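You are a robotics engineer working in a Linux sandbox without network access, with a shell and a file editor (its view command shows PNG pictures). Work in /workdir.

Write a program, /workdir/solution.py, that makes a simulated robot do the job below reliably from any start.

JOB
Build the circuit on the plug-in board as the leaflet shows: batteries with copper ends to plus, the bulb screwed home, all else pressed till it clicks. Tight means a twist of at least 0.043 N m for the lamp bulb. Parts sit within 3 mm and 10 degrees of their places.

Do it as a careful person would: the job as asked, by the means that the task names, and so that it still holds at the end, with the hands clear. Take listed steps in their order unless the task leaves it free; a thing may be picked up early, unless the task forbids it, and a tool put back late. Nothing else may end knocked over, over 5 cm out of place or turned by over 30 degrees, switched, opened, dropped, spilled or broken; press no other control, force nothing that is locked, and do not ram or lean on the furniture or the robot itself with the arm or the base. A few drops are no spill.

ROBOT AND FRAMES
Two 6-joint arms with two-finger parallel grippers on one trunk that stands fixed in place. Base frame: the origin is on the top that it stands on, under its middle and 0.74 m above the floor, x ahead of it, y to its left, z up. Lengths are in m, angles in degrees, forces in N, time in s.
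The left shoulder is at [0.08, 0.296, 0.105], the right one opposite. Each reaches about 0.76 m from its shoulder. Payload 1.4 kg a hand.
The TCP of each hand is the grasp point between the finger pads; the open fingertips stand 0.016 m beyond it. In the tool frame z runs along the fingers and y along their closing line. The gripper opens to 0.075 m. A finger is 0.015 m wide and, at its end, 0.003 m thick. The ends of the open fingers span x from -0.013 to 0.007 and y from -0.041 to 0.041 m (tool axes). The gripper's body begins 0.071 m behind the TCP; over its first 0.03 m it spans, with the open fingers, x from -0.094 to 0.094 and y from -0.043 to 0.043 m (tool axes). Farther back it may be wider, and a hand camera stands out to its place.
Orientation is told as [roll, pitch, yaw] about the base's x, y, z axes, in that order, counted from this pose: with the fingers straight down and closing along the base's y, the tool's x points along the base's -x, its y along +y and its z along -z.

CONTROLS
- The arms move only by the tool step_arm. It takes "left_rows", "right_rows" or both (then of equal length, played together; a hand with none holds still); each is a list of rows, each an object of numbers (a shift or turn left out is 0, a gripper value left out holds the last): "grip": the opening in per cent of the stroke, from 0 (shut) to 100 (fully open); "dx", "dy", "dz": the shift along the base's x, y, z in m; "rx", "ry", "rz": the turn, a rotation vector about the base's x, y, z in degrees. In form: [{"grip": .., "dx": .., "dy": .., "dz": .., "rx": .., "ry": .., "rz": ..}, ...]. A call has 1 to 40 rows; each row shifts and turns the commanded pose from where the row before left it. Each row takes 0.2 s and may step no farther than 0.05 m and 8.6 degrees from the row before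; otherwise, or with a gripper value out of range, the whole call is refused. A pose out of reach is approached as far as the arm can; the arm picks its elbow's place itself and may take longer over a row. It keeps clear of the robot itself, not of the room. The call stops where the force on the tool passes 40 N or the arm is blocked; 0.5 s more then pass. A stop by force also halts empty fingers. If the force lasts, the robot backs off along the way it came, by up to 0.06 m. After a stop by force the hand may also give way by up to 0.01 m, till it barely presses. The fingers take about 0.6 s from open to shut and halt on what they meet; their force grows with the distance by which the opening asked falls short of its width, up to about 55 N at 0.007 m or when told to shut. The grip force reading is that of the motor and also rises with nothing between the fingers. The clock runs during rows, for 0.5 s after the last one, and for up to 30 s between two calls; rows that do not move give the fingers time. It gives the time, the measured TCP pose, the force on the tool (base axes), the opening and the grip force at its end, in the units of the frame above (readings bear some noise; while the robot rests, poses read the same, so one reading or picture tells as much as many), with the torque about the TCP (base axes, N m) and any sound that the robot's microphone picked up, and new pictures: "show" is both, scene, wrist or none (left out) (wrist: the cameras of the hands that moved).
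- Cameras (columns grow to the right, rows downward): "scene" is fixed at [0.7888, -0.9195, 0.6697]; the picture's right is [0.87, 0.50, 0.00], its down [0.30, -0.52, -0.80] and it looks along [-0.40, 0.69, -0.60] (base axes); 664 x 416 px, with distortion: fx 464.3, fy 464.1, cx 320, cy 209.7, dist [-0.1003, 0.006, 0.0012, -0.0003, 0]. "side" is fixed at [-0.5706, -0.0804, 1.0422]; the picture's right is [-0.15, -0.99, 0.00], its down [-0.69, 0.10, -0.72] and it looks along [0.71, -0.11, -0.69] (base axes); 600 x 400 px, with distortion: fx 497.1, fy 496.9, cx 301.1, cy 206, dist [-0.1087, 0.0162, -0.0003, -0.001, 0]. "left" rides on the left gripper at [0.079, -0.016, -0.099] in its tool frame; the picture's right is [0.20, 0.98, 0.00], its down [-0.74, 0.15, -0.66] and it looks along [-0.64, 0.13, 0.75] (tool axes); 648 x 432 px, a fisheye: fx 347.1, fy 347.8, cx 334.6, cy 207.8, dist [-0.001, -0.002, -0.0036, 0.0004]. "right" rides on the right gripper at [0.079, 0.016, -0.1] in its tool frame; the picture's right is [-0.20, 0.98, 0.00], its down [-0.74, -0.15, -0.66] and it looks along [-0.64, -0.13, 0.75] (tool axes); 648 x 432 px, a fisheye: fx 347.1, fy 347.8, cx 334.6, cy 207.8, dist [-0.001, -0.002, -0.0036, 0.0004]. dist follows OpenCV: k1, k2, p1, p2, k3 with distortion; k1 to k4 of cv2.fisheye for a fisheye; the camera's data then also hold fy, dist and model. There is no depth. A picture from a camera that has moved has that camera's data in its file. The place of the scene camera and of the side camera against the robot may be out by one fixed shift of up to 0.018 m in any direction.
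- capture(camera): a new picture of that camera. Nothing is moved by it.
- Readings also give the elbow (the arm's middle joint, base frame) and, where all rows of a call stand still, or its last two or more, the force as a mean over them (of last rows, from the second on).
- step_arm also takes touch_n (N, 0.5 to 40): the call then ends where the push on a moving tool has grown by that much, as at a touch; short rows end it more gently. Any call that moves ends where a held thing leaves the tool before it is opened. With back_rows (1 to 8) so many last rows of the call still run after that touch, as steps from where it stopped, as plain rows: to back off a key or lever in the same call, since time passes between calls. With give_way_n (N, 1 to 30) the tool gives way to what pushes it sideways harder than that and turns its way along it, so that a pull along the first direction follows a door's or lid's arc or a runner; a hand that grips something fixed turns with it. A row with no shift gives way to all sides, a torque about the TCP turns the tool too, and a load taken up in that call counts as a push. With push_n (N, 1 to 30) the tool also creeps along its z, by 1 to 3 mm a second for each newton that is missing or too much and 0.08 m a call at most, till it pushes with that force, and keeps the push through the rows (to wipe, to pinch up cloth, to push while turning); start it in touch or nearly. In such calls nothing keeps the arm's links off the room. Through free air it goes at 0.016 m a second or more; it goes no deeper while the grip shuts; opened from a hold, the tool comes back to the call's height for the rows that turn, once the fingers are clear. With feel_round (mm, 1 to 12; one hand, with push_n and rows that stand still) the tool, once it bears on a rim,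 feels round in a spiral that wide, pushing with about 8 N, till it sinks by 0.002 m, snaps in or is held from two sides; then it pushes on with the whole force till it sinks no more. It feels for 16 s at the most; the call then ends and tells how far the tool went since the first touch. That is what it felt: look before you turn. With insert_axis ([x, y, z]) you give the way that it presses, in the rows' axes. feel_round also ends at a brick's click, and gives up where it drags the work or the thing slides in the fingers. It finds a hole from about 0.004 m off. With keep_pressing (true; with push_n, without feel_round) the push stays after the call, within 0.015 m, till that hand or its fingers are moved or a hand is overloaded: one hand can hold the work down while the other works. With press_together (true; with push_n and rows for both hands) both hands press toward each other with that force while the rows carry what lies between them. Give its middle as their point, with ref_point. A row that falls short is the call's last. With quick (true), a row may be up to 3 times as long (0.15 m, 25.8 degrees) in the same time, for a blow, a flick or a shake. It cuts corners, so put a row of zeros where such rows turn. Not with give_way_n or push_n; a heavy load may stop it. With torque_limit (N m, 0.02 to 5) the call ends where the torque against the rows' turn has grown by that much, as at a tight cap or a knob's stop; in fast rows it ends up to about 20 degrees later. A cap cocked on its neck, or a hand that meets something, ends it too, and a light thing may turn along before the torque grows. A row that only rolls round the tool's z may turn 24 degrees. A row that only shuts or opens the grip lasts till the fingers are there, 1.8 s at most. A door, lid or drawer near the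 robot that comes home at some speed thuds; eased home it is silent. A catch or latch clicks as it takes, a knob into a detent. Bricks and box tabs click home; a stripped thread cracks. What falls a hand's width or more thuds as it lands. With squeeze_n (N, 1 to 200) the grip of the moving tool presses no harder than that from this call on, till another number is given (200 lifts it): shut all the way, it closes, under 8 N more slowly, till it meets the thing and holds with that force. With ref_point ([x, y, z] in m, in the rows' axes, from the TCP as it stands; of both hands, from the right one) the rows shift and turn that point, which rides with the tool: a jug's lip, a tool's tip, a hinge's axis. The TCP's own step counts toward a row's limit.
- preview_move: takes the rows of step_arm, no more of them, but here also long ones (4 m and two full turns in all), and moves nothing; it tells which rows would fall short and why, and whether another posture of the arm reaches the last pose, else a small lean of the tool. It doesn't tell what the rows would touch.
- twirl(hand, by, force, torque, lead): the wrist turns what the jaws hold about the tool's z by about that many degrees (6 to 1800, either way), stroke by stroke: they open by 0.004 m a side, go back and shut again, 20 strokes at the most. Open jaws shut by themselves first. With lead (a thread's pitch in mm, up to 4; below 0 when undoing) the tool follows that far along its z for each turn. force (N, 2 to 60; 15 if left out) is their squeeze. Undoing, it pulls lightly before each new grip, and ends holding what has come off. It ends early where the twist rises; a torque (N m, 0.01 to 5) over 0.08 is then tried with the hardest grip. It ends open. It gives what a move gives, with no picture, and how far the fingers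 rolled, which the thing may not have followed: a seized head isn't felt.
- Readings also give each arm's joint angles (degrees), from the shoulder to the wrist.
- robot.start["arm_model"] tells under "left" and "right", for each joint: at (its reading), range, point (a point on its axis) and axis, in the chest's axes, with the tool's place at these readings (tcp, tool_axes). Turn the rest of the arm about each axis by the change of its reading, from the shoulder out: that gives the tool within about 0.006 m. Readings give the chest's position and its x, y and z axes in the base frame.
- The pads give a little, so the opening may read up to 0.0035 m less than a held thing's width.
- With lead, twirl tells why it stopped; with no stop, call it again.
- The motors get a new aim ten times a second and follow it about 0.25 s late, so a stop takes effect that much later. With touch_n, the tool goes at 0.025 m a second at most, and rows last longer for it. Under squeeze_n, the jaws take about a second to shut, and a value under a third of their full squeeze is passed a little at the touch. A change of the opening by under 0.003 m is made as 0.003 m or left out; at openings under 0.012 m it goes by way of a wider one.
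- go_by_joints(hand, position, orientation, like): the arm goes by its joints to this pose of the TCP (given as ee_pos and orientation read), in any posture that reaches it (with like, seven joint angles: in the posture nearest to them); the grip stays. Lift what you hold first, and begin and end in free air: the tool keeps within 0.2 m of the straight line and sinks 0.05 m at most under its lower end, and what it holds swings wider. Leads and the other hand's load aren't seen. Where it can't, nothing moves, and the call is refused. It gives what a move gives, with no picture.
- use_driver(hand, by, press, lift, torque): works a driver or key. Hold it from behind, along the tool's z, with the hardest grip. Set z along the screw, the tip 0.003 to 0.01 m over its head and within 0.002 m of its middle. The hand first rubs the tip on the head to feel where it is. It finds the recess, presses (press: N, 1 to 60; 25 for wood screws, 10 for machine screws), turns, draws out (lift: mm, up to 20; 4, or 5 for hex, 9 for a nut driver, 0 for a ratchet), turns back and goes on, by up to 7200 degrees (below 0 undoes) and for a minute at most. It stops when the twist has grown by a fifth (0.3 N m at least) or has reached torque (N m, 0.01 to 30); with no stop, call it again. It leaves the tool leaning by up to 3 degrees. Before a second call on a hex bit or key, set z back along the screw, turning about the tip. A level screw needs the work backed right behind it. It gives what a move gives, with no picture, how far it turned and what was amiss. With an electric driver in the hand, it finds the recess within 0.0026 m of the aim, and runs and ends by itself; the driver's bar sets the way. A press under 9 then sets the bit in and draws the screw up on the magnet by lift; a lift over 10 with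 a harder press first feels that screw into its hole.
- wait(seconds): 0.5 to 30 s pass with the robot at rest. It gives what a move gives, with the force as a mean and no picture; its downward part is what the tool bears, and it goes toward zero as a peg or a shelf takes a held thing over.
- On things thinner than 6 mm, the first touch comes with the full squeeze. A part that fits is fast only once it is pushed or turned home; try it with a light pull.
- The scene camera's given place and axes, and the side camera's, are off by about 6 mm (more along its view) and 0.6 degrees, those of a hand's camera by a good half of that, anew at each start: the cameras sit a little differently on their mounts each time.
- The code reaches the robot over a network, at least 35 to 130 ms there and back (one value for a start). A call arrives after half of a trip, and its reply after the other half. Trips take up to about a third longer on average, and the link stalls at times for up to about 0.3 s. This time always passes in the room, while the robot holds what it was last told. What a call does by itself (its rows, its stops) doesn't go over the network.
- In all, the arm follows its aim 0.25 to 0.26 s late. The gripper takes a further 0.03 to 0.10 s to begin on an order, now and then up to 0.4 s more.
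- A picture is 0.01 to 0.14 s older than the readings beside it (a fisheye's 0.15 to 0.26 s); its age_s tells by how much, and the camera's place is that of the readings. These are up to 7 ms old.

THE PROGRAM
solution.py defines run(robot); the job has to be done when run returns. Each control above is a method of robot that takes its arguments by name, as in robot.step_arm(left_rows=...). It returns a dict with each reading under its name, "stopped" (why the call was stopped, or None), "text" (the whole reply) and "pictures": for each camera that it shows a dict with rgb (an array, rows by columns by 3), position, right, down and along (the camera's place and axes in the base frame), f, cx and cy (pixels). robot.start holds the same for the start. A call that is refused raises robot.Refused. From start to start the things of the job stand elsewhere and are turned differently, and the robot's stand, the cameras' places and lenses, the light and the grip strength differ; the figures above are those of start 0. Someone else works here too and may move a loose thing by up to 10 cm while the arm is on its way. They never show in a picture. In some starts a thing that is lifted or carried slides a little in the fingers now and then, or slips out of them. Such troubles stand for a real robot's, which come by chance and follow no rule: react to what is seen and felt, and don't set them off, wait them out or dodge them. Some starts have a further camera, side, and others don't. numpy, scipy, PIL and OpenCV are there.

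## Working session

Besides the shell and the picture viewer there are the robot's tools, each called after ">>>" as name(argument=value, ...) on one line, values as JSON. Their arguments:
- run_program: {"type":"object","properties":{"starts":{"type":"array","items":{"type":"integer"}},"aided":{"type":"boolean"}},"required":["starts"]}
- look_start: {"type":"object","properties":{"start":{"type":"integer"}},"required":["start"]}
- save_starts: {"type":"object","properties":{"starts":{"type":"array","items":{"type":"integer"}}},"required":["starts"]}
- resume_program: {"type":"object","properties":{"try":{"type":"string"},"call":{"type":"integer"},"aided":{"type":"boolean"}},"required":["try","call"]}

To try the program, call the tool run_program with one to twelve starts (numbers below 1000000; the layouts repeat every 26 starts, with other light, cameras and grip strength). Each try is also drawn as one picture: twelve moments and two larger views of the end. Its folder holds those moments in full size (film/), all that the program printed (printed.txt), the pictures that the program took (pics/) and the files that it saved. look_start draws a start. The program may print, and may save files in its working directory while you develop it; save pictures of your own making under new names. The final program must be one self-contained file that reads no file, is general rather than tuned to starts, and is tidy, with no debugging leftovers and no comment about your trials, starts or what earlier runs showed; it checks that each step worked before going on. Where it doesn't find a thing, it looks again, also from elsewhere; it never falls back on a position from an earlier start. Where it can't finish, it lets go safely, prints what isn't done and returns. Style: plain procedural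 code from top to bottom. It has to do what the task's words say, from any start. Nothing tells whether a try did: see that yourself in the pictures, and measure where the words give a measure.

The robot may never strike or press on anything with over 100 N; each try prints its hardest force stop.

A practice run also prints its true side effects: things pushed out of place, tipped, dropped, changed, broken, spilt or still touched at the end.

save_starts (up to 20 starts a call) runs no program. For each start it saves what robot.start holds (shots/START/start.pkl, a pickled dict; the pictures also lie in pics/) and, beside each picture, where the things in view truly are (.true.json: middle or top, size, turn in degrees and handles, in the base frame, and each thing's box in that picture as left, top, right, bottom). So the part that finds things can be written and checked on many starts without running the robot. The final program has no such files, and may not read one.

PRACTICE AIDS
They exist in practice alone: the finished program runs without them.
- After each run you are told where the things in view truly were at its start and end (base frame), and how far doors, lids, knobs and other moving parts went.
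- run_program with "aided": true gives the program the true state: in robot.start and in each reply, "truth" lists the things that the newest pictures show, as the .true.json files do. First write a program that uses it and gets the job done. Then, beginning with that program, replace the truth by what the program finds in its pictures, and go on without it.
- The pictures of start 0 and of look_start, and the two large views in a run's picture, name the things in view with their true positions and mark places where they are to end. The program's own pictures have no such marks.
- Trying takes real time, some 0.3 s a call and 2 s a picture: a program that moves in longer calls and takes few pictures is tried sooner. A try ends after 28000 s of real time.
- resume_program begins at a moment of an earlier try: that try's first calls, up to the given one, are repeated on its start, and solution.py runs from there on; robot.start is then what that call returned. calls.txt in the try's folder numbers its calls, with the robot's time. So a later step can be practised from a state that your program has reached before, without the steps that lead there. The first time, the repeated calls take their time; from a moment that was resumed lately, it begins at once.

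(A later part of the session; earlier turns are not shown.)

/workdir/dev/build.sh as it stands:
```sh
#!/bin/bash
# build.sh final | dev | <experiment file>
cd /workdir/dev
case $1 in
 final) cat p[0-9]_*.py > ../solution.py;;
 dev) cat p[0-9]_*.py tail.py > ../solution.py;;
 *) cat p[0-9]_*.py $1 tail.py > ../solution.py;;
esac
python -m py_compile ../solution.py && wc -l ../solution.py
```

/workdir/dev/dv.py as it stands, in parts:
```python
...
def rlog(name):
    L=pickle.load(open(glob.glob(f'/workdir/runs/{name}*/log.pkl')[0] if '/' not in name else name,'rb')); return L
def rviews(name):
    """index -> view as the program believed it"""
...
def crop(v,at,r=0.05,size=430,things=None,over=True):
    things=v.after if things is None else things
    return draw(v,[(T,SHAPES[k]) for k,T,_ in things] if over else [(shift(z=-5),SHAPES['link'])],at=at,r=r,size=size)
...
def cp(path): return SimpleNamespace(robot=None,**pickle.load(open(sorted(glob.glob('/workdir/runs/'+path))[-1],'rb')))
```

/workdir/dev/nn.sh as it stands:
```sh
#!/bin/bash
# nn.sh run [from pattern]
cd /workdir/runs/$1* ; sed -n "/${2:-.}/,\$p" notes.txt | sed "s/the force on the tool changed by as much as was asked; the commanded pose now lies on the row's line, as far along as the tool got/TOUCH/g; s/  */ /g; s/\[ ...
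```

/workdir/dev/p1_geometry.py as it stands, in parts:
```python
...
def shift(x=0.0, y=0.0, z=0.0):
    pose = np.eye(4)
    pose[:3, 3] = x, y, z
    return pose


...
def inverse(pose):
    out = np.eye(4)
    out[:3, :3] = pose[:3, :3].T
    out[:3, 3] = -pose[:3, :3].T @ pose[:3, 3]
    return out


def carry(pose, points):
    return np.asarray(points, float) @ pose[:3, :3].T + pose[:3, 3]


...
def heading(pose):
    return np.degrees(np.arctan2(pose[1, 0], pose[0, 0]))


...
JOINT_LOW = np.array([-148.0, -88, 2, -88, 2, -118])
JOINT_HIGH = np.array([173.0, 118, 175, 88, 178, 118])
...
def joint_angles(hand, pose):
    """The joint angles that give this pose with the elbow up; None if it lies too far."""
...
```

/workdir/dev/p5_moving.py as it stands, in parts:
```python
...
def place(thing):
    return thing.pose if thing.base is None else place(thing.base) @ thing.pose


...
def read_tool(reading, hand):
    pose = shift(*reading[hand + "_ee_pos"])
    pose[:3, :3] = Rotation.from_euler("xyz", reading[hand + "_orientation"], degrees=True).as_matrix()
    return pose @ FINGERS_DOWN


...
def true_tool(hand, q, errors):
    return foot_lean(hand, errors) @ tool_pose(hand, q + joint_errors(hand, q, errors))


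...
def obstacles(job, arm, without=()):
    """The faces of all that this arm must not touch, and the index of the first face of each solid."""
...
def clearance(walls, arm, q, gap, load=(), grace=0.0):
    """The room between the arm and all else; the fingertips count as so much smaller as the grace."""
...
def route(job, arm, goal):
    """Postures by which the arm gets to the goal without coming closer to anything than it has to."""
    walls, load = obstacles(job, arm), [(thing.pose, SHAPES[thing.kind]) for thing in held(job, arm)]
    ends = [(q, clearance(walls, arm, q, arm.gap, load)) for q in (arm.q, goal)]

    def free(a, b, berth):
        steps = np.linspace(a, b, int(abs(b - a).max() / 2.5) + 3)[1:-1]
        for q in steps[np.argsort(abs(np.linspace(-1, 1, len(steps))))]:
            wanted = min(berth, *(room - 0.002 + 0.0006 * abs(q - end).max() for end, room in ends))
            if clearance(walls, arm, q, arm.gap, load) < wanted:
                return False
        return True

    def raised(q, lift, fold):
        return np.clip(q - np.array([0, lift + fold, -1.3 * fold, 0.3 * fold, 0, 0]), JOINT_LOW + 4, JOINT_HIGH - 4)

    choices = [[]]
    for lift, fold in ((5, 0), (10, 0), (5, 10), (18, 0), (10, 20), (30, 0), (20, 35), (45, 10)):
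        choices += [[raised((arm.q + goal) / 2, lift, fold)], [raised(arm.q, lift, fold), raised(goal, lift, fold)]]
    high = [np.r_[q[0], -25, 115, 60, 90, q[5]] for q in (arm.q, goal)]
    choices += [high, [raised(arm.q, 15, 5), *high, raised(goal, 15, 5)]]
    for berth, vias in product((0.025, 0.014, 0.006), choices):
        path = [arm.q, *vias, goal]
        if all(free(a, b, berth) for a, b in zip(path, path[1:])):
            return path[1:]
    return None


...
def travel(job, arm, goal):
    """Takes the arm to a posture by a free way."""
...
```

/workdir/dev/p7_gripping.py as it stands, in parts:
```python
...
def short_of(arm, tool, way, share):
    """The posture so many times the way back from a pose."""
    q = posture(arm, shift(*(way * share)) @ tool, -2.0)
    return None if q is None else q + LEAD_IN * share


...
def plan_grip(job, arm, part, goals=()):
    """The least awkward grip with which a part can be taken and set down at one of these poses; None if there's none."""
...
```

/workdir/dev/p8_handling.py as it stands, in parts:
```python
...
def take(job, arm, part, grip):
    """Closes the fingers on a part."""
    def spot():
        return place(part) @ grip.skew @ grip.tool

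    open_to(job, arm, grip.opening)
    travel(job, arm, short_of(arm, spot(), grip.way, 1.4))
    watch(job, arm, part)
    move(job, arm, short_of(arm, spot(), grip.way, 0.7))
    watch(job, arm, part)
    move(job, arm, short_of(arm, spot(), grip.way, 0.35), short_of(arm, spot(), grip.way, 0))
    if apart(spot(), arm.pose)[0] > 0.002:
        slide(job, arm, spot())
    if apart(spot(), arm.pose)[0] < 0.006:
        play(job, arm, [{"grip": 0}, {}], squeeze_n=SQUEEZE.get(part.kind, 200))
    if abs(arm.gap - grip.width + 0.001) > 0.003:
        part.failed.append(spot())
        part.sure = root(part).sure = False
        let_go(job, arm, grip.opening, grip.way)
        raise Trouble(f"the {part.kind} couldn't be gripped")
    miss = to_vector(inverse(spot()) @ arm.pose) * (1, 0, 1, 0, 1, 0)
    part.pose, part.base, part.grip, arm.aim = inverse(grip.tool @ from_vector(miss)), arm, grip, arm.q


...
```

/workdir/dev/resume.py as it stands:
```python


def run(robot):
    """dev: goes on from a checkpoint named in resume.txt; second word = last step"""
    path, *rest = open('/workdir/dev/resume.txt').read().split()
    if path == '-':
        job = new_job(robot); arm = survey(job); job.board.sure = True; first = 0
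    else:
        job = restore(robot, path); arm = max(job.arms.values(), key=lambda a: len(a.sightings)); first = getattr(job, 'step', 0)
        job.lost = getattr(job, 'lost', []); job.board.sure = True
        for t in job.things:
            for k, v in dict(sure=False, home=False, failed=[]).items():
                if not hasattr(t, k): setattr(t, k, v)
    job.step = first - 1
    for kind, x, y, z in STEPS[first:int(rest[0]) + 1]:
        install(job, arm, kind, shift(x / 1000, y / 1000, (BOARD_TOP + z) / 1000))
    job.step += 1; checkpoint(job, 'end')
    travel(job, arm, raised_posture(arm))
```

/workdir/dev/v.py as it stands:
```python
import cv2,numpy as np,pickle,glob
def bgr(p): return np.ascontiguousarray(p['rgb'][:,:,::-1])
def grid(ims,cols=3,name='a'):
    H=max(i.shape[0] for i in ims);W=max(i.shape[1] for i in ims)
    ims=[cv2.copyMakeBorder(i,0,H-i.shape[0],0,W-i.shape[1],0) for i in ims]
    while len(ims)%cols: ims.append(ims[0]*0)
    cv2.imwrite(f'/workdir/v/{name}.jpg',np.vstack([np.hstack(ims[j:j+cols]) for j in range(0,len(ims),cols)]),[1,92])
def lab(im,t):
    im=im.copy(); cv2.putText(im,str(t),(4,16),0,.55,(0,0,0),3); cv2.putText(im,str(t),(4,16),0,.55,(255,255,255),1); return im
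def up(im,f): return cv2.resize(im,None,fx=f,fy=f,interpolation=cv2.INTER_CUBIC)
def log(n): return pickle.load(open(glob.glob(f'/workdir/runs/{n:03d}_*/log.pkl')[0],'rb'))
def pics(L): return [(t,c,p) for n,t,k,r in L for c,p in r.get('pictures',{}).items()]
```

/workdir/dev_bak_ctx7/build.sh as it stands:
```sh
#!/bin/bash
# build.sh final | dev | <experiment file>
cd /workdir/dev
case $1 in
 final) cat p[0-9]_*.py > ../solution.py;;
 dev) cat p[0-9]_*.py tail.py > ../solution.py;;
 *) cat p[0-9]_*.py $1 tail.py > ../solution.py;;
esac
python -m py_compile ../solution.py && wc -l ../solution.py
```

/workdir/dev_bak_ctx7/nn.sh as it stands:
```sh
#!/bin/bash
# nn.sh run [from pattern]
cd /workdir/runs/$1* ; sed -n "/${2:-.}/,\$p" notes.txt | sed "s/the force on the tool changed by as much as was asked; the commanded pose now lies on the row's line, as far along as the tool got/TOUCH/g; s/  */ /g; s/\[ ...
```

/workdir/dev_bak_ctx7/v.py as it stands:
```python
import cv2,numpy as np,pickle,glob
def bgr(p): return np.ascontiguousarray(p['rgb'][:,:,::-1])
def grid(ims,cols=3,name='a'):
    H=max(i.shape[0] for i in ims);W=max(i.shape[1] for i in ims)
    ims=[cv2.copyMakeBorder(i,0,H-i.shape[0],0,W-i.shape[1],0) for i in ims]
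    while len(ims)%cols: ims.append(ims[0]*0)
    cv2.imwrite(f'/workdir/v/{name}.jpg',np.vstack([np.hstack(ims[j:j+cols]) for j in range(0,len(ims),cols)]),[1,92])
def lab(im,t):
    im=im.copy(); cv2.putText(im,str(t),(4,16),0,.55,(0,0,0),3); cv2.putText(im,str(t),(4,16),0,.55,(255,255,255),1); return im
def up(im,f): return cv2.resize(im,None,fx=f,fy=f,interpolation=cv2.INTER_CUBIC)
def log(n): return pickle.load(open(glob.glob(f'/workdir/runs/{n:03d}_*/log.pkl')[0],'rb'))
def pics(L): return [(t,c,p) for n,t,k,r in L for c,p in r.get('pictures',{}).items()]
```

```bash
cd /workdir/dev && ./nn.sh 018 . 170 | head -8; cat > t31.py <<'EOF'
from dv import *
job=cp('018_start13/cp_fail.pkl'); arm=job.arms['left']
for t in job.things:
    if t.base is None: print(t.kind, place(t)[:3,3], heading(place(t)))
print(arm.q, job.arms['right'].q)
walls=obstacles(job,arm)
for p in [t for t in job.things if t.kind=='battery']:
    g=plan_grip(job,arm,p); goal=short_of(arm,place(p)@g.skew@g.tool,g.way,1.4); print(goal, clearance(walls,arm,goal,arm.gap), clearance(walls,arm,arm.q,arm.gap), route(job,arm,goal))
    print(np.round([1e3*clearance(walls,arm,q,arm.gap) for q in np.linspace(arm.q,goal,12)]))
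EOF
python t31.py
```

```text
0 t48 checkpoint step0
2 t54 follow battery holder [24.82 15.55 -3.6 0.07 0.7 1.72] 0.81 247 0.94 z -3.6
2 t54 learn battery holder [76.95 -126.5 -3.6 ] -148.69 share 0.81 247 col 0.94 [0. 0.24 0.67 1.44 0.01 -3.83]
2 t54 plan_grip battery slant 4.6 skew -7.0 cost 18.74 w 13.5 way [2.13 1.14 30. ]
2 t54 plan_grip battery slant 0.51 skew -7.0 cost 12.26 w 13.5 way [-0.26 0.06 30. ]
3 t56 take Trouble: there is no free way
3 t56 advance Trouble: there is no free way
3 t56 plan_grip battery slant 4.6 skew -7.0 cost 18.74 w 13.5 way [2.13 1.14 30. ]
board [0.3185 0.2375 0.0002] -130.12447020594857
leaflet [0.5749 0.1192 0.    ] -136.33751380236447
large holder [0.1072 0.0888 0.    ] -127.64874767466598
small holder [0.4254 0.4764 0.    ] -128.14970453369875
bulb holder [0.5543 0.572  0.    ] -112.95560979208497
battery holder [ 0.0767 -0.1271 -0.0009] -148.73739443326275
[ 78.9423  20.7887  77.4653  70.2105  80.3276 -41.6994] [ 10.3171 -15.4071  45.6166  79.4909  90.3868   0.1743]
[ 81.4361  25.3287  84.2597  66.1836  85.907  109.873 ] 0.015186981075910974 0.0242774787989265 None
[ 24.  24.  23.  23.  22.  -4. -23. -24.  -6.  18.  17.  15.]
[ 81.6313  36.9074  65.203   74.9518  90.7428 110.0085] 0.011741814650462826 0.0242774787989265 None
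[24. 25. 25. 22. 20.  1. -2.  2. 14. 13. 12. 12.]
```

```bash
cd /workdir/dev && python - <<'EOF'
s=open('p5_moving.py').read()
s=s.replace('''    for berth, vias in product((0.025, 0.014, 0.006), choices):
        path = [arm.q, *vias, goal]
        if all(free(a, b, berth) for a, b in zip(path, path[1:])):
            return path[1:]
    return None
''','''    random = np.random.default_rng(0)
    for berth in (0.025, 0.014, 0.006):
        for path in ([arm.q, *vias, goal] for vias in choices):
            if all(free(a, b, berth) for a, b in zip(path, path[1:])):
                return path[1:]
        trees = [[arm.q]], [[goal]]
        for _ in range(0 if berth > 0.02 else 250):
            q = arm.q + random.random() * (goal - arm.q) + random.normal((0, -5, 0, 0, 0, 0), (6, 15, 15, 15, 15, 30))
            q = np.clip(q, np.maximum(JOINT_LOW + 4, (-180, -45, 30, -90, 0, -180)), JOINT_HIGH - 4)
            for tree in trees:
                path = min(tree, key=lambda path: abs(path[-1] - q).max())
                tree += [path + [q]] if free(path[-1], q, berth) else []
            if trees[0][-1][-1] is trees[1][-1][-1]:
                return trees[0][-1][1:] + trees[1][-1][-2::-1]
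    return None
''')
open('p5_moving.py','w').write(s)
s=open('p8_handling.py').read()
s=s.replace('''    travel(job, arm, short_of(arm, spot(), grip.way, 1.4))
    watch''','''    part.failed.append(spot())
    travel(job, arm, short_of(arm, spot(), grip.way, 1.4))
    part.failed.pop()
    watch''')
open('p8_handling.py','w').write(s)
EOF
time python t31.py | tail -4;  ./build.sh resume.py
```

```text
[ 81.4361  25.3287  84.2597  66.1836  85.907  109.873 ] 0.015186981075910974 0.0242774787989265 [array([ 79.9431,  20.231 ,  69.7834,  54.2618,  65.3776, -14.7679]), array([ 62.3016,   2.2907, 102.3608,  61.8002,  97.615 ,  65.0284]), array([ 77.1357,  16.3816,  61.2756,  54.8019, 125.8179, 102.3654]), array([79.7381, 28.2868, 83.3666, 59.6105, 89.3054, 93.9664]), array([ 81.4361,  25.3287,  84.2597,  66.1836,  85.907 , 109.873 ])]
[ 24.  24.  23.  23.  22.  -4. -23. -24.  -6.  18.  17.  15.]
[ 81.6313  36.9074  65.203   74.9518  90.7428 110.0085] 0.011741814650462826 0.0242774787989265 [array([ 79.9674,  21.6732,  67.4097,  55.354 ,  65.9799, -14.751 ]), array([ 62.4579,  11.5643,  87.0979,  68.8228, 101.4881,  65.137 ]), array([ 76.5107,  19.386 ,  63.7735,  79.8445, 103.5648,  65.139 ]), array([79.8624, 35.6621, 71.2282, 65.1955, 92.3856, 94.0527]), array([ 81.6313,  36.9074,  65.203 ,  74.9518,  90.7428, 110.0085])]
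[24. 25. 25. 22. 20.  1. -2.  2. 14. 13. 12. 12.]
1582 ../solution.py
real	0m2.015s
user	0m2.071s
sys	0m0.138s
```

>>> resume_program(try="011_start13", call=21)

```text
start 13: the program ran to its end; ended at 111 s after 40 calls; force stops 0; side effects: none; picture: runs/019_start13/film.png
truly, at the start (base frame, m): circuit board middle [0.326, 0.236, 0.02], turned -130.0 degrees; battery middle [0.08, -0.106, 0.023], turned -149.0 degrees; battery middle [0.103, -0.144, 0.023], turned -149.0 degrees; switch block middle [0.062, 0.08, 0.035], turned -127.0 degrees; link block middle [0.375, 0.473, 0.03], turned -128.0 degrees; lamp block middle [0.111, 0.143, 0.036], turned -127.0 degrees; motor block middle [0.453, 0.5, 0.048], turned -128.0 degrees; link block middle [0.174, 0.095, 0.03], turned -127.0 degrees; link block middle [0.126, 0.031, 0.03], turned -127.0 degrees; buzzer block middle [0.446, 0.418, 0.035], turned -128.0 degrees; lamp bulb middle [0.526, 0.582, 0.03], turned -114.0 degrees; toy propeller middle [0.574, 0.557, 0.023], turned -114.0 degrees; battery holder middle [0.09, -0.124, 0.011], turned -149.0 degrees; small block holder middle [0.432, 0.473, 0.013], turned -128.0 degrees; bulb holder middle [0.559, 0.568, 0.011], turned -114.0 degrees; large block holder middle [0.118, 0.087, 0.013], turned -127.0 degrees
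truly, at the end (base frame, m): circuit board middle [0.326, 0.236, 0.02], turned -130.0 degrees; battery middle [0.427, 0.248, 0.033], turned -130.0 degrees; battery middle [0.387, 0.201, 0.033], turned -130.0 degrees; switch block middle [0.062, 0.08, 0.035], turned -127.0 degrees; link block middle [0.375, 0.473, 0.03], turned -128.0 degrees; lamp block middle [0.111, 0.143, 0.036], turned -127.0 degrees; motor block middle [0.453, 0.5, 0.048], turned -128.0 degrees; link block middle [0.174, 0.095, 0.03], turned -127.0 degrees; link block middle [0.126, 0.031, 0.03], turned -127.0 degrees; buzzer block middle [0.446, 0.418, 0.035], turned -128.0 degrees; lamp bulb middle [0.526, 0.582, 0.03], turned -114.0 degrees; toy propeller middle [0.574, 0.557, 0.023], turned -114.0 degrees
calls 41 pics 9 real 77 cpu 3
```

```bash
cd /workdir/dev && ./nn.sh 019 . 150
```

```text
0 t48 checkpoint step0
2 t54 follow battery holder [23.35 15.44 -3.66 0.01 1.01 1.97] 0.81 251 0.93 z -3.66
2 t54 learn battery holder [78.17 -125.68 -3.66] -148.45 share 0.81 251 col 0.93 [0. 0.24 0.68 1.44 0.01 -3.84]
2 t54 plan_grip battery slant 4.33 skew -7.0 cost 18.49 w 13.5 way [2.01 1.06 30. ]
2 t54 plan_grip battery slant 0.72 skew -7.0 cost 12.47 w 13.5 way [-0.37 -0.03 30. ]
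5 t63 follow battery holder [-4.73 -1. 3.17 0.2 -0.65 -0.25] 0.75 370 0.84 z 2.53
5 t63 refit_part battery [-0.23 -0.17 0.91 -1.01 1.75 0.31] 0.76 103 0.82
7 t64 follow battery holder [-1.58 0.86 0.59 0.06 -0.18 0.2 ] 0.71 401 0.81 z 3.12
7 t64 refit_part battery [-0.27 -0.31 0.45 -0.07 0.17 0.19] 0.62 115 0.73
10 t68 take battery gap 13.0 miss [-0.16 0. -1.65 0. 0.27 0. ]
13 t74 follow board [0.47 0.1 0.92 0.16 -0.11 -0.03] 0.74 1079 0.66 z 1.13
13 t74 refit_part battery F [-0.08 -0.81 -0.15 0. 0.01 0. ] 0.68 78 0.63
13 t74 refit_part battery S [1.39 -1.04 -2.03 0. 1.42 0. ] 0.69 80 0.63
15 t75 follow board [-0.76 -0.39 -0.13 -0. 0.06 0.07] 0.79 1102 0.71 z 0.99
15 t75 refit_part battery F [-0.11 -0.81 -0.08 0. 0.01 0.01] 0.69 78 0.59
15 t75 refit_part battery S [1.49 -1.02 -1.8 -0. 2.16 -0.01] 0.77 78 0.6
17 t78 move insert z 53.45 sl 0.38 n 2 F [-0.5 0. 2.1] T [0.07 -0.05 -0.02]
17 t78 insert battery slant 0.38 [-0.38 0.29 6.24 0.13 0.07 0.15] F [-0.5 0. 2.1]
18 t78 ! play<move<w<press_home {'heard': 'snap'}
18 t79 move press_home z 44.99 sl 0.33 n 1 F [0.8 -0.6 14.1] T [0.17 -0.07 0.02]
19 t80 press_home battery True [-0.29 -0.05 -0.17] turn [-0.07 0.42 -0.09] F [-0.9 -0.4 -0.3]
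21 t84 advance True
21 t84 install battery DONE
21 t84 checkpoint step1
21 t84 plan_grip battery slant 0.61 skew -7.0 cost 12.33 w 13.5 way [-0.07 0.31 30. ]
24 t88 follow battery holder [0.14 0.89 -1.82 0.49 -0.83 -5.07] 0.79 283 0.93 z 1.31
24 t88 refit_part battery [-0.92 0.18 1.24 -0.17 0.74 0.55] 0.7 100 0.9
26 t90 follow battery holder [-0.33 0.51 0.26 0.33 -0.32 -0.23] 0.83 298 0.86 z 1.58
26 t90 refit_part battery [-1.08 -0.26 1.64 0.06 0.19 0.47] 0.73 113 0.77
28 t92 take battery gap 13.0 miss [0.18 0. 0.27 0. -0.26 0. ]
31 t98 follow board [0.65 0.34 -0.13 0.01 0.12 -0.14] 0.71 1032 0.65 z 0.86
31 t98 refit_part battery F [-0.21 -0.82 -0.28 0. 0.02 0. ] 0.73 74 0.57
31 t98 refit_part battery S [0.81 -0.95 -1.65 0.01 1.87 -0.02] 0.74 73 0.57
33 t100 follow board [-0.47 -0.13 0.21 -0.01 -0.03 0.12] 0.79 1073 0.95 z 1.08
33 t100 refit_part battery F [-0.37 -0.85 -0.27 -0. 0.02 0. ] 0.66 73 0.52
33 t100 refit_part battery S [1.17 -1.02 -1.97 0. 1.98 -0.05] 0.66 74 0.51
35 t103 move insert z 51.59 sl 0.46 n 2 F [2. -0.5 3.4] T [0.03 0.08 0.06]
35 t103 insert battery slant 0.46 [-0.88 -0.08 6.29 -0.05 0.06 0.05] F [2. -0.5 3.4]
36 t103 ! play<move<w<press_home {'heard': 'snap'}
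36 t104 move press_home z 43.03 sl 0.46 n 1 F [-2.1 -0.6 12.7] T [0.17 -0.1 0.02]
37 t105 press_home battery True [-0.76 -0.1 0.05] turn [-0.13 0.34 0.01] F [2.6 -0.5 2.7]
39 t108 advance True
39 t108 install battery DONE
39 t108 checkpoint end
```

```bash
cd /workdir/dev; echo "011_start0/cp_survey.pkl 10" > resume.txt
```

```text
(no output)
```

>>> resume_program(try="011_start0", call=27)

```text
start 0: the program ran to its end; ended at 493 s after 300 calls; force stops 0; side effects: circuit bulb is still touched; picture: runs/020_start0/film.png
truly, at the start (base frame, m): circuit board middle [0.374, -0.196, 0.02], turned -59.0 degrees; battery middle [0.623, -0.493, 0.023], turned -63.0 degrees; battery middle [0.663, -0.473, 0.023], turned -63.0 degrees; switch block middle [0.552, -0.417, 0.035], turned -45.0 degrees; link block middle [0.142, -0.126, 0.03], turned -47.0 degrees; lamp block middle [0.495, -0.36, 0.036], turned -45.0 degrees; motor block middle [0.127, -0.044, 0.048], turned -47.0 degrees; link block middle [0.552, -0.304, 0.03], turned -45.0 degrees; link block middle [0.609, -0.36, 0.03], turned -45.0 degrees; buzzer block middle [0.208, -0.064, 0.035], turned -47.0 degrees; lamp bulb middle [0.212, 0.105, 0.03], turned -38.0 degrees; toy propeller middle [0.249, 0.145, 0.023], turned -38.0 degrees; bulb holder middle [0.234, 0.133, 0.011], turned -38.0 degrees; leaflet middle [0.618, -0.042, 0.133], turned -37.0 degrees; small block holder middle [0.151, -0.07, 0.013], turned -47.0 degrees
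truly, at the end (base frame, m): circuit board middle [0.374, -0.197, 0.02], turned -59.0 degrees; battery middle [0.426, -0.15, 0.034], turned -59.0 degrees; battery middle [0.394, -0.097, 0.033], turned -59.0 degrees; switch block middle [0.468, -0.219, 0.031], turned -59.0 degrees; link block middle [0.369, -0.144, 0.026], turned 121.0 degrees; lamp block middle [0.419, -0.226, 0.032], turned -59.0 degrees; motor block middle [0.329, -0.167, 0.044], turned -58.0 degrees; link block middle [0.379, -0.25, 0.026], turned -58.0 degrees; link block middle [0.29, -0.191, 0.026], turned -59.0 degrees; buzzer block middle [0.34, -0.273, 0.031], turned 121.0 degrees; lamp bulb middle [0.412, -0.229, 0.06], turned 143.0 degrees; toy propeller middle [0.249, 0.145, 0.023], turned -38.0 degrees; large block holder middle [0.552, -0.36, 0.013], turned -45.0 degrees; leaflet middle [0.618, -0.042, 0.133], turned -37.0 degrees; small block holder middle [0.151, -0.07, 0.013], turned -47.0 degrees; battery holder middle [0.65, -0.485, 0.011], turned -81.0 degrees
the battery has slid in the fingers; trying again
the battery holder has moved; trying again
the battery couldn't be gripped; trying again
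the battery has slid in the fingers; trying again
the buzzer doesn't enter its seat; trying again
the bulb has slid in the fingers; trying again
the bulb has slid in the fingers; trying again
the bulb slipped out; trying again
no bulb can be gripped; trying again
no bulb can be gripped; trying again
no bulb can be gripped; trying again
no bulb can be gripped; trying again
no bulb can be gripped; trying again
no bulb can be gripped; trying again
no bulb can be gripped; trying again
Traceback (most recent call last):
  File "solution.py", line 1574, in run
    try: _run(_Proxy(robot))
         ~~~~^^^^^^^^^^^^^^^
  File "solution.py", line 1515, in run
    install(job, arm, kind, shift(x / 1000, y / 1000, (BOARD_TOP + z) / 1000))
    ~~~~~~~^^^^^^^^^^^^^^^^^^^^^^^^^^^^^^^^^^^^^^^^^^^^^^^^^^^^^^^^^^^^^^^^^^^
  File "<string>", line 6, in w
  File "solution.py", line 1490, in install
    raise Trouble(f"the {kind} isn't home")
<run_path>.Trouble: the bulb isn't home

calls 301 pics 73 real 579 cpu 30
```

```bash
cd /workdir/dev && ./nn.sh 020 . 130 | sed -n '1,/checkpoint step2/p' | grep -v 'advance Trouble' | sed 's/refit_part/rp/'
```

```text
0 t60 checkpoint step0
2 t62 follow battery holder [1. 6.46 -2.92 0.13 0.36 -0.98] 0.75 197 0.87 z -2.92
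2 t62 learn battery holder [640.83 -506.95 -2.92] -64.96 share 0.75 197 col 0.87 [0. 0.76 1.05 0.04 2.97 -5.1 ]
2 t62 plan_grip battery slant 18.02 skew -14.0 cost 42.73 w 13.5 way [-9.03 3.71 30. ]
2 t62 plan_grip battery slant 24.89 skew -7.0 cost 52.99 w 13.5 way [-13.13 4.63 30. ]
5 t69 follow battery holder [-6.63 -1.66 2.5 0.1 -2.59 0.17] 0.75 330 0.93 z 1.61
5 t69 rp battery [0.22 1.18 -1.73 2.79 1.26 1.19] 0.74 82 0.96
7 t71 follow battery holder [0.17 -0.59 0.47 -0.12 -0.11 -0.18] 0.76 361 0.9 z 2.08
7 t71 rp battery [0.12 0.26 -0.39 0.2 0.19 -0.11] 0.85 94 0.89
10 t74 take battery gap 13.2 miss [2.49 0. -1.69 -0. -0.12 -0. ]
13 t80 follow board [0.44 0.5 0.96 0.35 -0.11 -0.15] 0.9 1081 0.78 z 1.24
13 t80 rp battery F [1.41 -0.87 0.82 0. 0.01 -0. ] 0.62 69 0.49
13 t80 rp battery S [-0.18 -1.03 3.66 0.01 -5.69 -0.02] 0.66 70 0.54
15 t81 follow board [-0.2 -0.39 -0.58 -0.01 0.02 -0. ] 0.9 1100 0.98 z 0.66
15 t81 rp battery F [1.4 -1.09 0.87 0. 0.02 -0. ] 0.52 69 0.49
15 t81 rp battery S [5.12 -0.38 -2.86 0.01 0.62 0. ] 0.7 73 0.51
15 t81 insert Trouble: the battery has slid in the fingers
17 t83 follow board [-0.75 -0.64 0.61 -0.23 -0.06 0.15] 0.92 1033 0.72 z 1.26
17 t83 rp battery F [-0.02 0.16 -0.03 -0. 0. 0.01] 0.78 72 0.53
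17 t83 rp battery S [2.41 0.64 -2.96 -0.01 2.61 0.08] 0.74 76 0.52
19 t84 follow board [0.2 0.24 -0.25 0.13 0.08 -0.05] 0.93 1071 0.97 z 1.01
19 t84 rp battery F [0.06 0.08 -0.08 0. 0.01 0. ] 0.73 73 0.53
19 t84 rp battery S [1.94 0.51 -2.34 -0.01 2.03 0.04] 0.75 76 0.53
21 t88 move insert z 50.91 sl 10.72 n 2 F [-0.6 0.2 -0.4] T [-0.05 0. -0.01]
21 t88 insert battery slant 10.72 [0.18 1.17 7.12 0.39 -0.37 -0.09] F [-0.6 0.2 -0.4]
22 t88 ! play<move<w<press_home {'heard': 'snap'}
22 t89 move press_home z 42.24 sl 10.63 n 1 F [0. 0.9 13. ] T [0.18 -0.05 -0.01]
23 t90 press_home battery True [0.37 -0.24 0.76] turn [-0.17 0.13 -0.02] F [-0.4 -0.2 -0.1]
25 t93 advance True
25 t93 install battery DONE
25 t93 checkpoint step1
25 t93 plan_grip battery slant 24.2 skew -14.0 cost 48.12 w 13.5 way [-12.65 4.65 30. ]
28 t98 detect battery holder wrist [639.42 -507.45 1.6 ] -82.36 share 0.47 303 col 0.85
28 t98 follow battery holder [5.73 0.46 -0.74 -0.76 2.44 -17.37] 0.47 303 0.85 z 1.6
28 t98 take Trouble: the battery holder has moved
28 t98 plan_grip battery slant 29.88 skew 0.0 cost 36.46 w 13.5 way [-17.09 -2.25 30. ]
31 t101 follow battery holder [-1.4 3.96 0.07 0.54 -0.55 -0.21] 0.72 297 0.86 z 1.65
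31 t101 rp battery [-0.83 5.36 0.71 0.48 -0.03 -1.88] 0.79 95 0.9
33 t103 follow battery holder [-1.22 0.23 -0.99 0.21 -0.39 0.17] 0.87 313 0.91 z 0.65
33 t103 rp battery [0.41 0.2 -0.33 -0.53 -0.29 0.22] 0.81 85 0.88
37 t108 take Trouble: the battery couldn't be gripped
39 t112 follow battery holder [3.82 -0. -1.34 0.17 0.52 -0.47] 0.71 152 0.88 z -0.63
39 t112 learn battery holder [643.76 -508.12 -0.63] -82.88 share 0.71 152 col 0.88 [0. 0.76 1.05 0.04 2.97 -5.1 ]
39 t112 plan_grip battery slant 31.12 skew 0.0 cost 44.5 w 13.5 way [-18.06 -1.43 30. ]
42 t118 follow battery holder [-6.12 1.06 0.68 -0.07 -0.12 0.59] 0.82 266 0.91 z -0.04
42 t118 rp battery [0.35 -0.58 -0.03 0.5 -0.03 1.37] 0.75 85 0.9
44 t120 follow battery holder [-0.27 -0.61 0.69 0.01 -0.31 0.01] 0.84 320 0.81 z 0.65
44 t120 rp battery [0.68 0.24 -0.72 0.27 -0.01 0.7 ] 0.88 91 0.75
47 t124 take battery gap 13.0 miss [-0.13 0. -0.5 -0. 0.23 -0. ]
50 t129 follow board [0.58 0.62 0.1 0.22 0.09 -0.19] 0.89 982 0.78 z 1.12
50 t129 rp battery F [-1.14 -0.75 -0.87 0. 0. 0. ] 0.47 55 0.27
50 t129 rp battery S [1.8 -0.32 -4.36 0. 2.19 0. ] 0.61 57 0.26
50 t129 insert Trouble: the battery has slid in the fingers
52 t131 follow board [0.43 -0.07 -0.09 -0.05 0.05 -0.13] 0.86 999 0.95 z 1.03
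52 t131 rp battery F [0.14 -0. -0.09 0. -0. 0. ] 0.57 58 0.31
52 t131 rp battery S [0.59 0.14 -0.67 -0. 0.28 0.01] 0.6 57 0.31
54 t133 follow board [-0.05 -0.45 -0.55 -0.07 0.06 0.07] 0.88 1042 0.93 z 0.48
54 t133 rp battery F [-0.19 0.05 0.07 0. 0. -0. ] 0.6 58 0.29
54 t133 rp battery S [-0.71 -0.09 0.79 0. -0.37 0. ] 0.62 56 0.29
56 t136 move insert z 47.66 sl 2.41 n 2 F [0.5 1.4 2.3] T [-0.02 0.05 -0.03]
56 t136 insert battery slant 2.41 [-0.62 0.21 6.32 -0.39 0.37 0.03] F [0.5 1.4 2.3]
57 t136 ! play<move<w<press_home {'heard': 'snap'}
57 t137 move press_home z 39.32 sl 2.73 n 1 F [-0.3 -0.4 14.3] T [0.06 0.09 -0.01]
58 t138 press_home battery True [-0.52 -0.59 0.22] turn [-0.42 0.68 0.07] F [-4. -3. -2.5]
60 t141 advance True
60 t141 install battery DONE
60 t141 checkpoint step2
```

```bash
cd /workdir/dev && ./nn.sh 020 'checkpoint step2' 130 | sed 's/refit_part/rp/' | grep -vE 'advance|follow|install|play<move<w<press| S \[' | awk '/checkpoint step7/{p=1} p||/take|insert|press_home|plan_grip|checkpoint/' | grep -v 'move insert' | sed -n '1,150p' | cut -c1-120 | awk '!/move press_home/ || /F/'| head -120; python - <<'EOF'
from dv import *
L=rlog('020')
for i in range(33,38): n,st,kw,r,sn=L[i]; print(i+1,st[:20],len(kw.get('right_rows',[])),r.get('right_ee_pos'),r.get('right_finger_gap'),r.get('right_force'))
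EOF
```

```text
60 t141 checkpoint step2
62 t146 plan_grip switch slant 15.09 skew 0.0 cost 24.99 w 22.0 way [-5.61 5.83 30. ]
70 t154 take switch gap 21.2 miss [0.57 0. 1.22 0. 0.16 0. ]
77 t163 insert switch slant 14.76 [0.13 -0.05 4.89 0.19 0.27 0.17] F [-2.1 -0.8 -0.2]
78 t164 move press_home z 38.53 sl 14.83 n 1 F [-2. 0.2 12.5] T [-0.21 0.37 -0.1 ]
79 t166 press_home switch True [0.05 -0.26 -0.33] turn [0.08 -0.18 -0.06] F [1.6 0. 1.4]
81 t168 checkpoint step3
81 t168 plan_grip lamp slant 5.2 skew 0.0 cost 10.31 w 22.0 way [-1.88 1.98 30. ]
88 t176 take lamp gap 21.2 miss [0.16 0. 1.59 0. 0.3 0. ]
95 t185 insert lamp slant 4.76 [-0.1 -0.1 2.45 0.11 0.04 0.02] F [0.3 0.3 0.6]
96 t186 move press_home z 39.89 sl 5.01 n 1 F [0.2 -0.4 14.6] T [-0.12 0.02 -0.02]
97 t188 move press_home z 38.11 sl 5.21 n 1 F [0.4 0.4 20.8] T [-0.21 0.16 -0.03]
98 t189 press_home lamp True [-0.48 -0.24 0.35] turn [-0. 0. 0.1] F [-1.7 0.2 0.3]
100 t192 checkpoint step4
102 t196 plan_grip link slant 15.3 skew 0.0 cost 25.89 w 22.0 way [-5.63 5.98 30. ]
102 t196 plan_grip link slant 30.3 skew 0.0 cost 48.36 w 22.0 way [-12. 12.78 30. ]
102 t196 plan_grip link slant 0.13 skew 0.0 cost 3.34 w 22.0 way [0.07 -0.01 30. ]
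109 t205 take link gap 21.2 miss [0.37 0. -0.37 0. 0.24 0. ]
116 t218 insert link slant 0.48 [0.48 -0.55 3.7 -0.21 0.18 -0.14] F [-0.2 -0.5 1.5]
117 t219 move press_home z 40.95 sl 0.7 n 1 F [-1.5 1.2 14. ] T [-0.12 -0.13 0. ]
118 t220 move press_home z 39.38 sl 0.79 n 1 F [-0.5 1.3 20.9] T [-0.13 -0.28 -0.04]
119 t222 press_home link True [0.53 -0.72 0.13] turn [0.1 0.28 0.11] F [0.1 1. 1.5]
121 t225 checkpoint step5
121 t225 plan_grip link slant 15.3 skew 0.0 cost 25.62 w 22.0 way [-5.63 5.98 30. ]
121 t225 plan_grip link slant 30.3 skew 0.0 cost 48.07 w 22.0 way [-12. 12.78 30. ]
129 t234 take link gap 21.2 miss [0.49 0. 1.54 0. -0.1 0. ]
142 t249 insert link slant 15.23 [0.31 -0.23 3.38 0.16 -0.02 0.13] F [0.1 -0.2 0.5]
143 t250 move press_home z 39.53 sl 15.19 n 1 F [1.2 0.6 13.7] T [-0.06 0.02 -0.03]
144 t252 move press_home z 38.0 sl 15.37 n 1 F [-0.1 1. 20.8] T [-0.28 0.08 -0.05]
145 t253 press_home link True [0.19 -0.41 0.23] turn [-0.13 0.05 0.08] F [-0.8 0.4 -0.6]
147 t256 checkpoint step6
147 t256 plan_grip motor slant 9.93 skew 0.0 cost 20.73 w 22.0 way [3.38 -4.02 30. ]
154 t264 take motor gap 21.2 miss [-0.27 0. 0.45 0. -0. 0. ]
161 t275 insert motor slant 10.47 [0.01 -0.19 3.86 -0.06 0.31 0.16] F [2.7 0.7 1.1]
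162 t277 move press_home z 40.79 sl 9.79 n 1 F [0.1 0.7 13.4] T [-0.12 -0.04 0.01]
163 t278 move press_home z 39.54 sl 9.71 n 1 F [-0.5 1.2 20.4] T [-0.13 0.03 -0.03]
164 t279 move press_home z 35.92 sl 9.69 n 1 F [-1. 0.9 25.4] T [0.01 -0.24 -0.12]
165 t280 press_home motor True [-1.29 -0.83 -0.88] turn [-0.17 0.35 0.29] F [-7.1 0. -1.9]
167 t283 checkpoint step7
167 t283 plan_grip buzzer slant 0.43 skew 0.0 cost 3.59 w 22.0 way [0.05 -0.22 30. ]
170 t291 rp buzzer [0.19 -0.17 -0.27 -0.06 -0.14 0.35] 0.78 174 0.9
172 t292 rp buzzer [0.29 -0.52 0.51 0.17 0.02 0.42] 0.72 194 0.64
174 t295 take buzzer gap 21.2 miss [1. 0. 0.74 0. -0.28 0. ]
177 t305 rp buzzer F [0.85 -0.47 -1.12 -0. -0.03 -0. ] 0.74 133 0.45
179 t306 rp buzzer F [0.22 -0.64 -0.53 0. -0.02 -0. ] 0.64 132 0.45
182 t309 rp buzzer F [-0.15 -0.66 -0.29 0. -0.02 -0. ] 0.54 131 0.46
185 t312 rp buzzer F [0.55 -0.07 -0.23 0. -0.03 -0.01] 0.68 132 0.45
188 t315 rp buzzer F [0.24 -0.08 0.07 0. -0.01 -0.01] 0.58 133 0.45
191 t318 rp buzzer F [0.26 0.05 -0.26 0. -0.01 -0.01] 0.65 132 0.46
194 t321 rp buzzer F [0.12 0.01 -0.13 0. -0.02 -0.01] 0.6 133 0.46
197 t324 rp buzzer F [0.24 0.06 -0.26 0. -0.03 -0.01] 0.68 132 0.46
200 t327 rp buzzer F [0.02 0.04 -0.1 0. -0. -0.01] 0.56 133 0.46
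201 t329 insert Trouble: the buzzer doesn't enter its seat
203 t330 rp buzzer F [0.45 0.13 -0.46 0. -0.02 -0. ] 0.72 134 0.45
205 t332 rp buzzer F [0.3 0.04 -0.33 0. -0.02 -0.01] 0.69 132 0.44
207 t335 insert buzzer slant 0.18 [0.39 -0.26 4.19 -0.13 -0.01 -0.08] F [0.6 0.3 1.6]
208 t336 move press_home z 39.82 sl 0.65 n 1 F [2.1 1.5 15.9] T [-0.17 0.03 -0.02]
209 t337 move press_home z 38.34 sl 0.74 n 1 F [-0.2 0.2 21.4] T [-0.36 0.06 0. ]
210 t338 press_home buzzer True [0.22 -0.99 0.9 ] turn [0. 0. 0.] F [1.3 1.5 -0.4]
212 t341 checkpoint step8
212 t341 plan_grip link slant 30.48 skew 0.0 cost 48.75 w 22.0 way [-12.18 12.78 30. ]
215 t344 rp link [1.84 -2.31 -1.18 0.08 -0.04 -0.11] 0.61 163 0.58
217 t346 rp link [0.11 -0.1 0.03 0.01 0.06 0.45] 0.54 185 0.49
220 t350 take link gap 21.0 miss [-0.82 0. -0.18 0. -0.13 0. ]
223 t357 rp link F [1.65 -0.48 1.47 -0.01 0.01 -0.02] 0.76 162 0.97
225 t358 detect board wrist [372.84 -208.78 0.08] -60.57 share 0.61 1378 col 0.8
225 t358 rp link F [1.53 -0.53 1.56 -0. -0. -0.02] 0.68 159 0.98
227 t363 insert link slant 30.13 [0.91 -0.34 3.01 -0.05 0.13 -0.12] F [0. 0.1 -0.2]
230 t368 plan_grip link slant 0.01 skew 0.0 cost 16.62 w 22.0 way [-0. -0. 30.]
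233 t374 rp link [-0.36 2.34 -3.65 -0.13 0.01 0.26] 0.8 169 0.95
235 t376 rp link [-0.89 1.95 -1.53 1.09 0.68 0.15] 0.85 172 0.93
237 t379 take link gap 21.2 miss [-0.7 0. 0.99 0. -0.23 0. ]
238 t380 move press_home z 37.6 sl 1.58 n 1 F [-0.4 0.9 11.9] T [-0.04 0. 0.04]
239 t381 move press_home z 36.88 sl 1.83 n 1 F [-1.5 0.2 18.1] T [-0.02 -0.18 0.04]
240 t382 move press_home z 33.69 sl 2.25 n 1 F [-0.9 1.8 23.6] T [-0.06 -0.26 0.02]
241 t383 move press_home z 32.58 sl 2.4 n 1 F [-0.8 1. 27.5] T [-0.04 -0.32 0.02]
242 t385 press_home link False [-3.07 -0.79 -1.63] turn [-0.14 0.06 0.31] F [0.7 -0.4 -0.6]
244 t388 plan_grip link slant 4.0 skew 0.0 cost 26.84 w 22.0 way [-0.87 1.91 30. ]
247 t395 rp link [3.13 -5.82 -0.4 -2.37 -0.88 0.17] 0.9 156 0.96
249 t396 rp link [-0.29 1.36 1.37 -1.55 -1.84 0.39] 0.93 194 0.84
251 t399 take link gap 21.2 miss [-0.48 0. -1.23 0. -0.11 0. ]
252 t400 move press_home z 41.06 sl 8.99 n 1 F [-0.2 0.1 13. ] T [-0.03 0. 0.02]
253 t401 move press_home z 39.6 sl 9.09 n 1 F [0.7 -0.7 18.6] T [-0.14 0.07 0.02]
254 t403 press_home link True [1.73 -0.34 -1.87] turn [-0. 0. 0.1] F [0.7 0. -1.3]
256 t406 checkpoint step9
258 t410 learn bulb holder [244.08 129.8 -2.08] -39.54 share 0.84 217 col 0.99 [0. 0.84 1.21 0. 3.01 -5.1 ]
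258 t410 plan_grip bulb slant 0.59 skew 0.0 cost 3.48 w 20.0 way [0.22 0.22 30. ]
261 t416 rp bulb [0.26 -0.26 1.48 0.01 0. -0.01] 0.81 54 0.99
263 t418 rp bulb [0.87 -0.8 1.75 -0.01 0.01 0.06] 0.75 65 0.99
266 t422 take bulb gap 18.8 miss [0.25 0. 1.08 0. 0.1 -0. ]
269 t428 rp bulb F [1.59 -0.25 0.94 -0. 0. -0. ] 0.37 60 0.95
271 t430 rp bulb F [1.1 0.4 0.77 -0. 0. -0. ] 0.31 61 0.95
271 t430 insert Trouble: the bulb has slid in the fingers
273 t436 rp bulb F [-0.09 -0.15 -0.19 -0. 0. -0. ] 0.74 34 0.96
275 t437 rp bulb F [-0.08 -0.12 -0.14 -0. 0. -0. ] 0.61 33 0.94
275 t437 insert Trouble: the bulb has slid in the fingers
277 t439 rp bulb F [0.04 0.03 0.02 -0. 0. 0. ] 0.81 36 0.94
279 t441 rp bulb F [0.01 -0.02 0. 0. 0. 0. ] 0.86 36 0.92
281 t444 insert bulb slant 52.02 [-0.52 -0.17 0.31 -0.04 -0.2 0.21] F [0.3 -0.6 0.8]
282 t445 move screw_home z 68.0 sl 52.3 n 1 F [0.8 -0.3 1. ] T [-0.05 0.05 0.06]
287 t458 move screw_home z 71.6 sl 0.7 n 6 F [1. 1.2 0.4] T [-0.02 0.03 -0.01]
288 t458 rp bulb [-0.05 0.1 4.89 -0. -0. 0. ] 0.12 114 0.91
290 t461 move screw_home z 71.87 sl 0.53 n 0 F [-0.5 0.3 0.7] T [0.01 0.02 0.03]
292 t463 move screw_home z 71.89 sl 0.31 n 0 F [1.2 0. 0.6] T [0. 0. -0.02]
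293 t463 rp bulb [-0.04 -0.03 3.63 0. -0. -0. ] 0.05 117 0.92
295 t474 move screw_home z 71.58 sl 0.27 n 35 F [0.7 -0.2 2.6] T [-0.02 0.04 0.03]
297 t482 move screw_home z 79.96 sl 0.29 n 33 F [1.9 0.8 0.6] T [0.02 0.03 -0.04]
298 t482 rp bulb [-0.04 0.03 2.67 -0. -0. 0. ] 0.06 109 0.97
300 t493 move Trouble: the bulb slipped out
300 t493 screw_home Trouble: the bulb slipped out
300 t493 checkpoint fail
34 play<move<w<take<w<f 4 [0.6622, -0.4899, 0.0375] 0.0242 [-12.8, 4.2, -0.1]
35 play<move<w<slide<ta 2 [0.6666, -0.4919, 0.0366] 0.024 [9.9, -3.0, 3.5]
36 play<open_to<let_go< 1 [0.6674, -0.4916, 0.0353] 0.024 [2.6, -1.5, 1.3]
37 play<move<w<let_go<t 7 [0.6457, -0.4894, 0.0559] 0.0242 [2.4, -0.5, 0.0]
38 play<move<w<travel<v 16 [0.5222, -0.466, 0.15] 0.0242 [-1.8, 0.7, -1.9]
```

```bash
cd /workdir/dev && cat > t32.py <<'EOF'
from dv import *
V=rviews('020'); ims=[]
for i in (263,269,271):
    v=V[i]; T=[T for k,T,b in v.before if k=='bulb'][0]
    ims.append(crop(v,carry(T,(0,0,.015)),.032,size=400,things=v.before)); 
for i in (263,269,271):
    v=V[i]; T=[T for k,T,b in v.before if k=='bulb'][0]
    ims.append(crop(v,carry(T,(0,0,.015)),.032,size=400,over=False))
grid(ims,3)
L=rlog('020')
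job=cp('020_start0/cp_step7.pkl'); arm=job.arms['right']
for i in list(range(177,208)):
    n,st,kw,r,sn=L[i]
    if n=='step_arm':
        q=joint_angles('right',read_tool(r,'right')); T=true_tool('right',q,sn['errors']['right']); B=[T for k,T,b in sn['things'] if k=='board'][0]
        print(i+1,len(kw['right_rows']),'cmd dz %.1f'%(1e3*sum(x.get('dz',0) for x in kw['right_rows'])),carry(inverse(B@shift(.048,-.069,.022)),T[:3,3])*1e3,r['right_force'])
EOF
python t32.py
```

```text
178 3 cmd dz -17.1 [ 0.3993  0.88   41.665 ] [-0.5, 0.3, -0.2]
180 2 cmd dz -6.8 [-1.0051  0.0518 34.8429] [-0.3, -0.2, 1.6]
181 6 cmd dz -13.6 [-0.1509  1.2102 29.0675] [3.0, -0.6, 7.8]
183 4 cmd dz 28.9 [-1.1638 -0.8839 47.0373] [0.1, -0.6, -1.8]
184 2 cmd dz -7.8 [ 0.1272  2.5342 43.4566] [0.4, -0.4, 0.0]
186 2 cmd dz -9.4 [-0.0895 -0.0341 32.383 ] [-0.7, 1.0, -0.4]
187 5 cmd dz -12.1 [ 0.1921  1.4169 29.0618] [2.8, -0.9, 10.3]
189 4 cmd dz 29.8 [-0.981   2.1285 48.6095] [0.6, -0.5, -0.5]
190 2 cmd dz -9.2 [-0.5593  1.6701 41.2017] [1.3, -0.7, -0.3]
192 2 cmd dz -6.9 [-2.5734  0.0629 34.3551] [0.6, 0.6, 1.3]
193 6 cmd dz -14.0 [-2.0188  1.0604 29.3837] [2.1, -0.7, 7.2]
195 4 cmd dz 30.0 [-2.5692  1.4426 47.1111] [-0.2, -1.3, -1.5]
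196 2 cmd dz -7.9 [-0.2934  2.0364 43.2992] [0.2, 0.2, 0.6]
198 2 cmd dz -9.4 [ 2.1531  0.255  32.982 ] [0.6, 0.7, 0.6]
199 5 cmd dz -12.7 [ 2.6652 -0.5777 29.3421] [1.7, 0.1, 8.5]
201 4 cmd dz 30.1 [-0.3602 -0.8821 46.9187] [-0.3, -0.3, -1.7]
202 2 cmd dz 7.3 [-0.7223  1.882  54.3716] [-0.1, -0.9, -0.3]
204 3 cmd dz -15.1 [ 0.4342  1.6044 42.828 ] [-0.2, -1.3, 0.8]
206 2 cmd dz -9.3 [-0.342   0.4986 32.7283] [0.0, 0.1, 1.1]
207 5 cmd dz -12.5 [ 0.3962  0.3316 21.4883] [0.6, 0.3, 1.6]
208 3 cmd dz -26.4 [ 1.2666 -1.0052 17.3206] [2.1, 1.5, 15.9]
```

```bash
cd /workdir/dev && cat > t33.py <<'EOF'
from dv import *
L=rlog('020')
for i in list(range(29,36))+list(range(40,47)):
    n,st,kw,r,sn=L[i]
    if n=='step_arm':
        q=joint_angles('right',read_tool(r,'right')); T=true_tool('right',q,sn['errors']['right']); B=[T for k,T,b in sn['things'] if k=='battery' and b!='board'][0]
        rows=kw['right_rows']
        print(i+1,len(rows),'cmd',1e3*np.array([sum(x.get(k,0) for x in rows) for k in ('dx','dy','dz')]),'tcp',T[:3,3]*1e3,'rel',(T[:3,3]-B[:3,3])*1e3,np.round(q,1),r['right_force'], r['text'][:0])
print(L[33][3]['text'][:600])
EOF
python t33.py
```

```text
30 3 cmd [ -0.2596 -23.9732  -8.7525] tcp [ 632.6643 -503.9814   68.7138] rel [-29.5979   0.3697  44.1656] [ -19.2   54.1   45.2   53.8   74.7 -108.2] [-11.9, 4.4, -1.7] 
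32 3 cmd [ 15.0824   7.3333 -13.0978] tcp [ 648.7917 -495.4043   59.8128] rel [-16.1435   1.5675  34.2838] [ -17.7   55.4   46.    48.9   75.7 -105.5] [-3.3, 1.1, -0.3] 
34 4 cmd [ 10.7361  -0.3266 -26.3074] tcp [ 659.1598 -496.9099   40.0981] rel [-6.1361 -1.5829 15.8637] [ -17.2   58.7   44.6   46.4   76.7 -105.3] [-12.8, 4.2, -0.1] 
35 2 cmd [ 0.4361  1.1734 -6.4074] tcp [ 663.5704 -498.9033   39.2276] rel [-1.7255 -3.5762 14.9932] [ -17.2   59.7   43.4   46.1   76.8 -105.4] [9.9, -3.0, 3.5] 
36 1 cmd [0. 0. 0.] tcp [ 664.3444 -498.5969   37.9426] rel [-0.9516 -3.2698 13.7082] [ -17.2   59.6   44.    45.3   77.  -105.4] [2.6, -1.5, 1.3] 
41 16 cmd [117.3631 -29.8534 -78.0676] tcp [ 634.1842 -505.5711   78.8466] rel [-31.6365  -6.0503  55.8187] [ -18.9   51.6   48.7   50.    75.9 -105.7] [2.9, -0.4, 1.3] 
43 4 cmd [ 14.6507   7.4614 -24.9427] tcp [ 648.3149 -498.6687   54.3329] rel [-18.0724  -5.0596  30.7341] [ -18.2   56.2   45.6   49.3   74.9 -107.2] [-3.1, 1.7, -0.2] 
45 5 cmd [ 12.9072  -0.111  -21.3573] tcp [ 662.8727 -499.9757   37.6116] rel [-3.5221 -6.9148 14.0784] [ -18.2   61.2   40.3   49.1   74.  -108. ] [10.0, -2.9, 2.0] 
46 2 cmd [-1.3928  1.189  -4.6573] tcp [ 663.976  -499.2475   36.2043] rel [-2.4188 -6.1866 12.6711] [ -18.1   60.2   42.9   46.7   74.1 -107.9] [3.1, -1.9, 1.5] 
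47 2 cmd [0. 0. 0.] tcp [ 662.2003 -498.5394   34.0153] rel [-4.1945 -5.4785 10.4821] [ -18.    60.3   42.8   47.2   74.2 -108.1] [0.6, -1.3, 1.5] 
time_s: 104.4
left_ee_pos: [0.2867, 0.2514, 0.4775]
left_orientation: [-0.3, -69.8, -11.7]
left_force: [0.0, 0.1, 0.1]
left_ft_torque: [-0.02, 0.02, 0.0]
left_finger_gap: 0.075
left_gripper_force: 0.0
left_joint angles: [12.2, -15.2, 0.0, 45.3, 80.1, 90.2, 0.2]
left_elbow: [0.0122, 0.31, 0.36]
right_ee_pos: [0.6622, -0.4899, 0.0375]
right_orientation: [-32.6, -3.4, 92.7]
right_force: [-12.8, 4.2, -0.1]
right_ft_torque: [0.01, -0.07, 0.03]
right_finger_gap: 0.0242
right_gripper_force: 0.2
right_joint angles: [-17.2, 58.7, 0.0, 44.6, 46.4, 76.6, -105.3]
right_elbow: [0.2952, -0.3729, 0.2421]
rig
```

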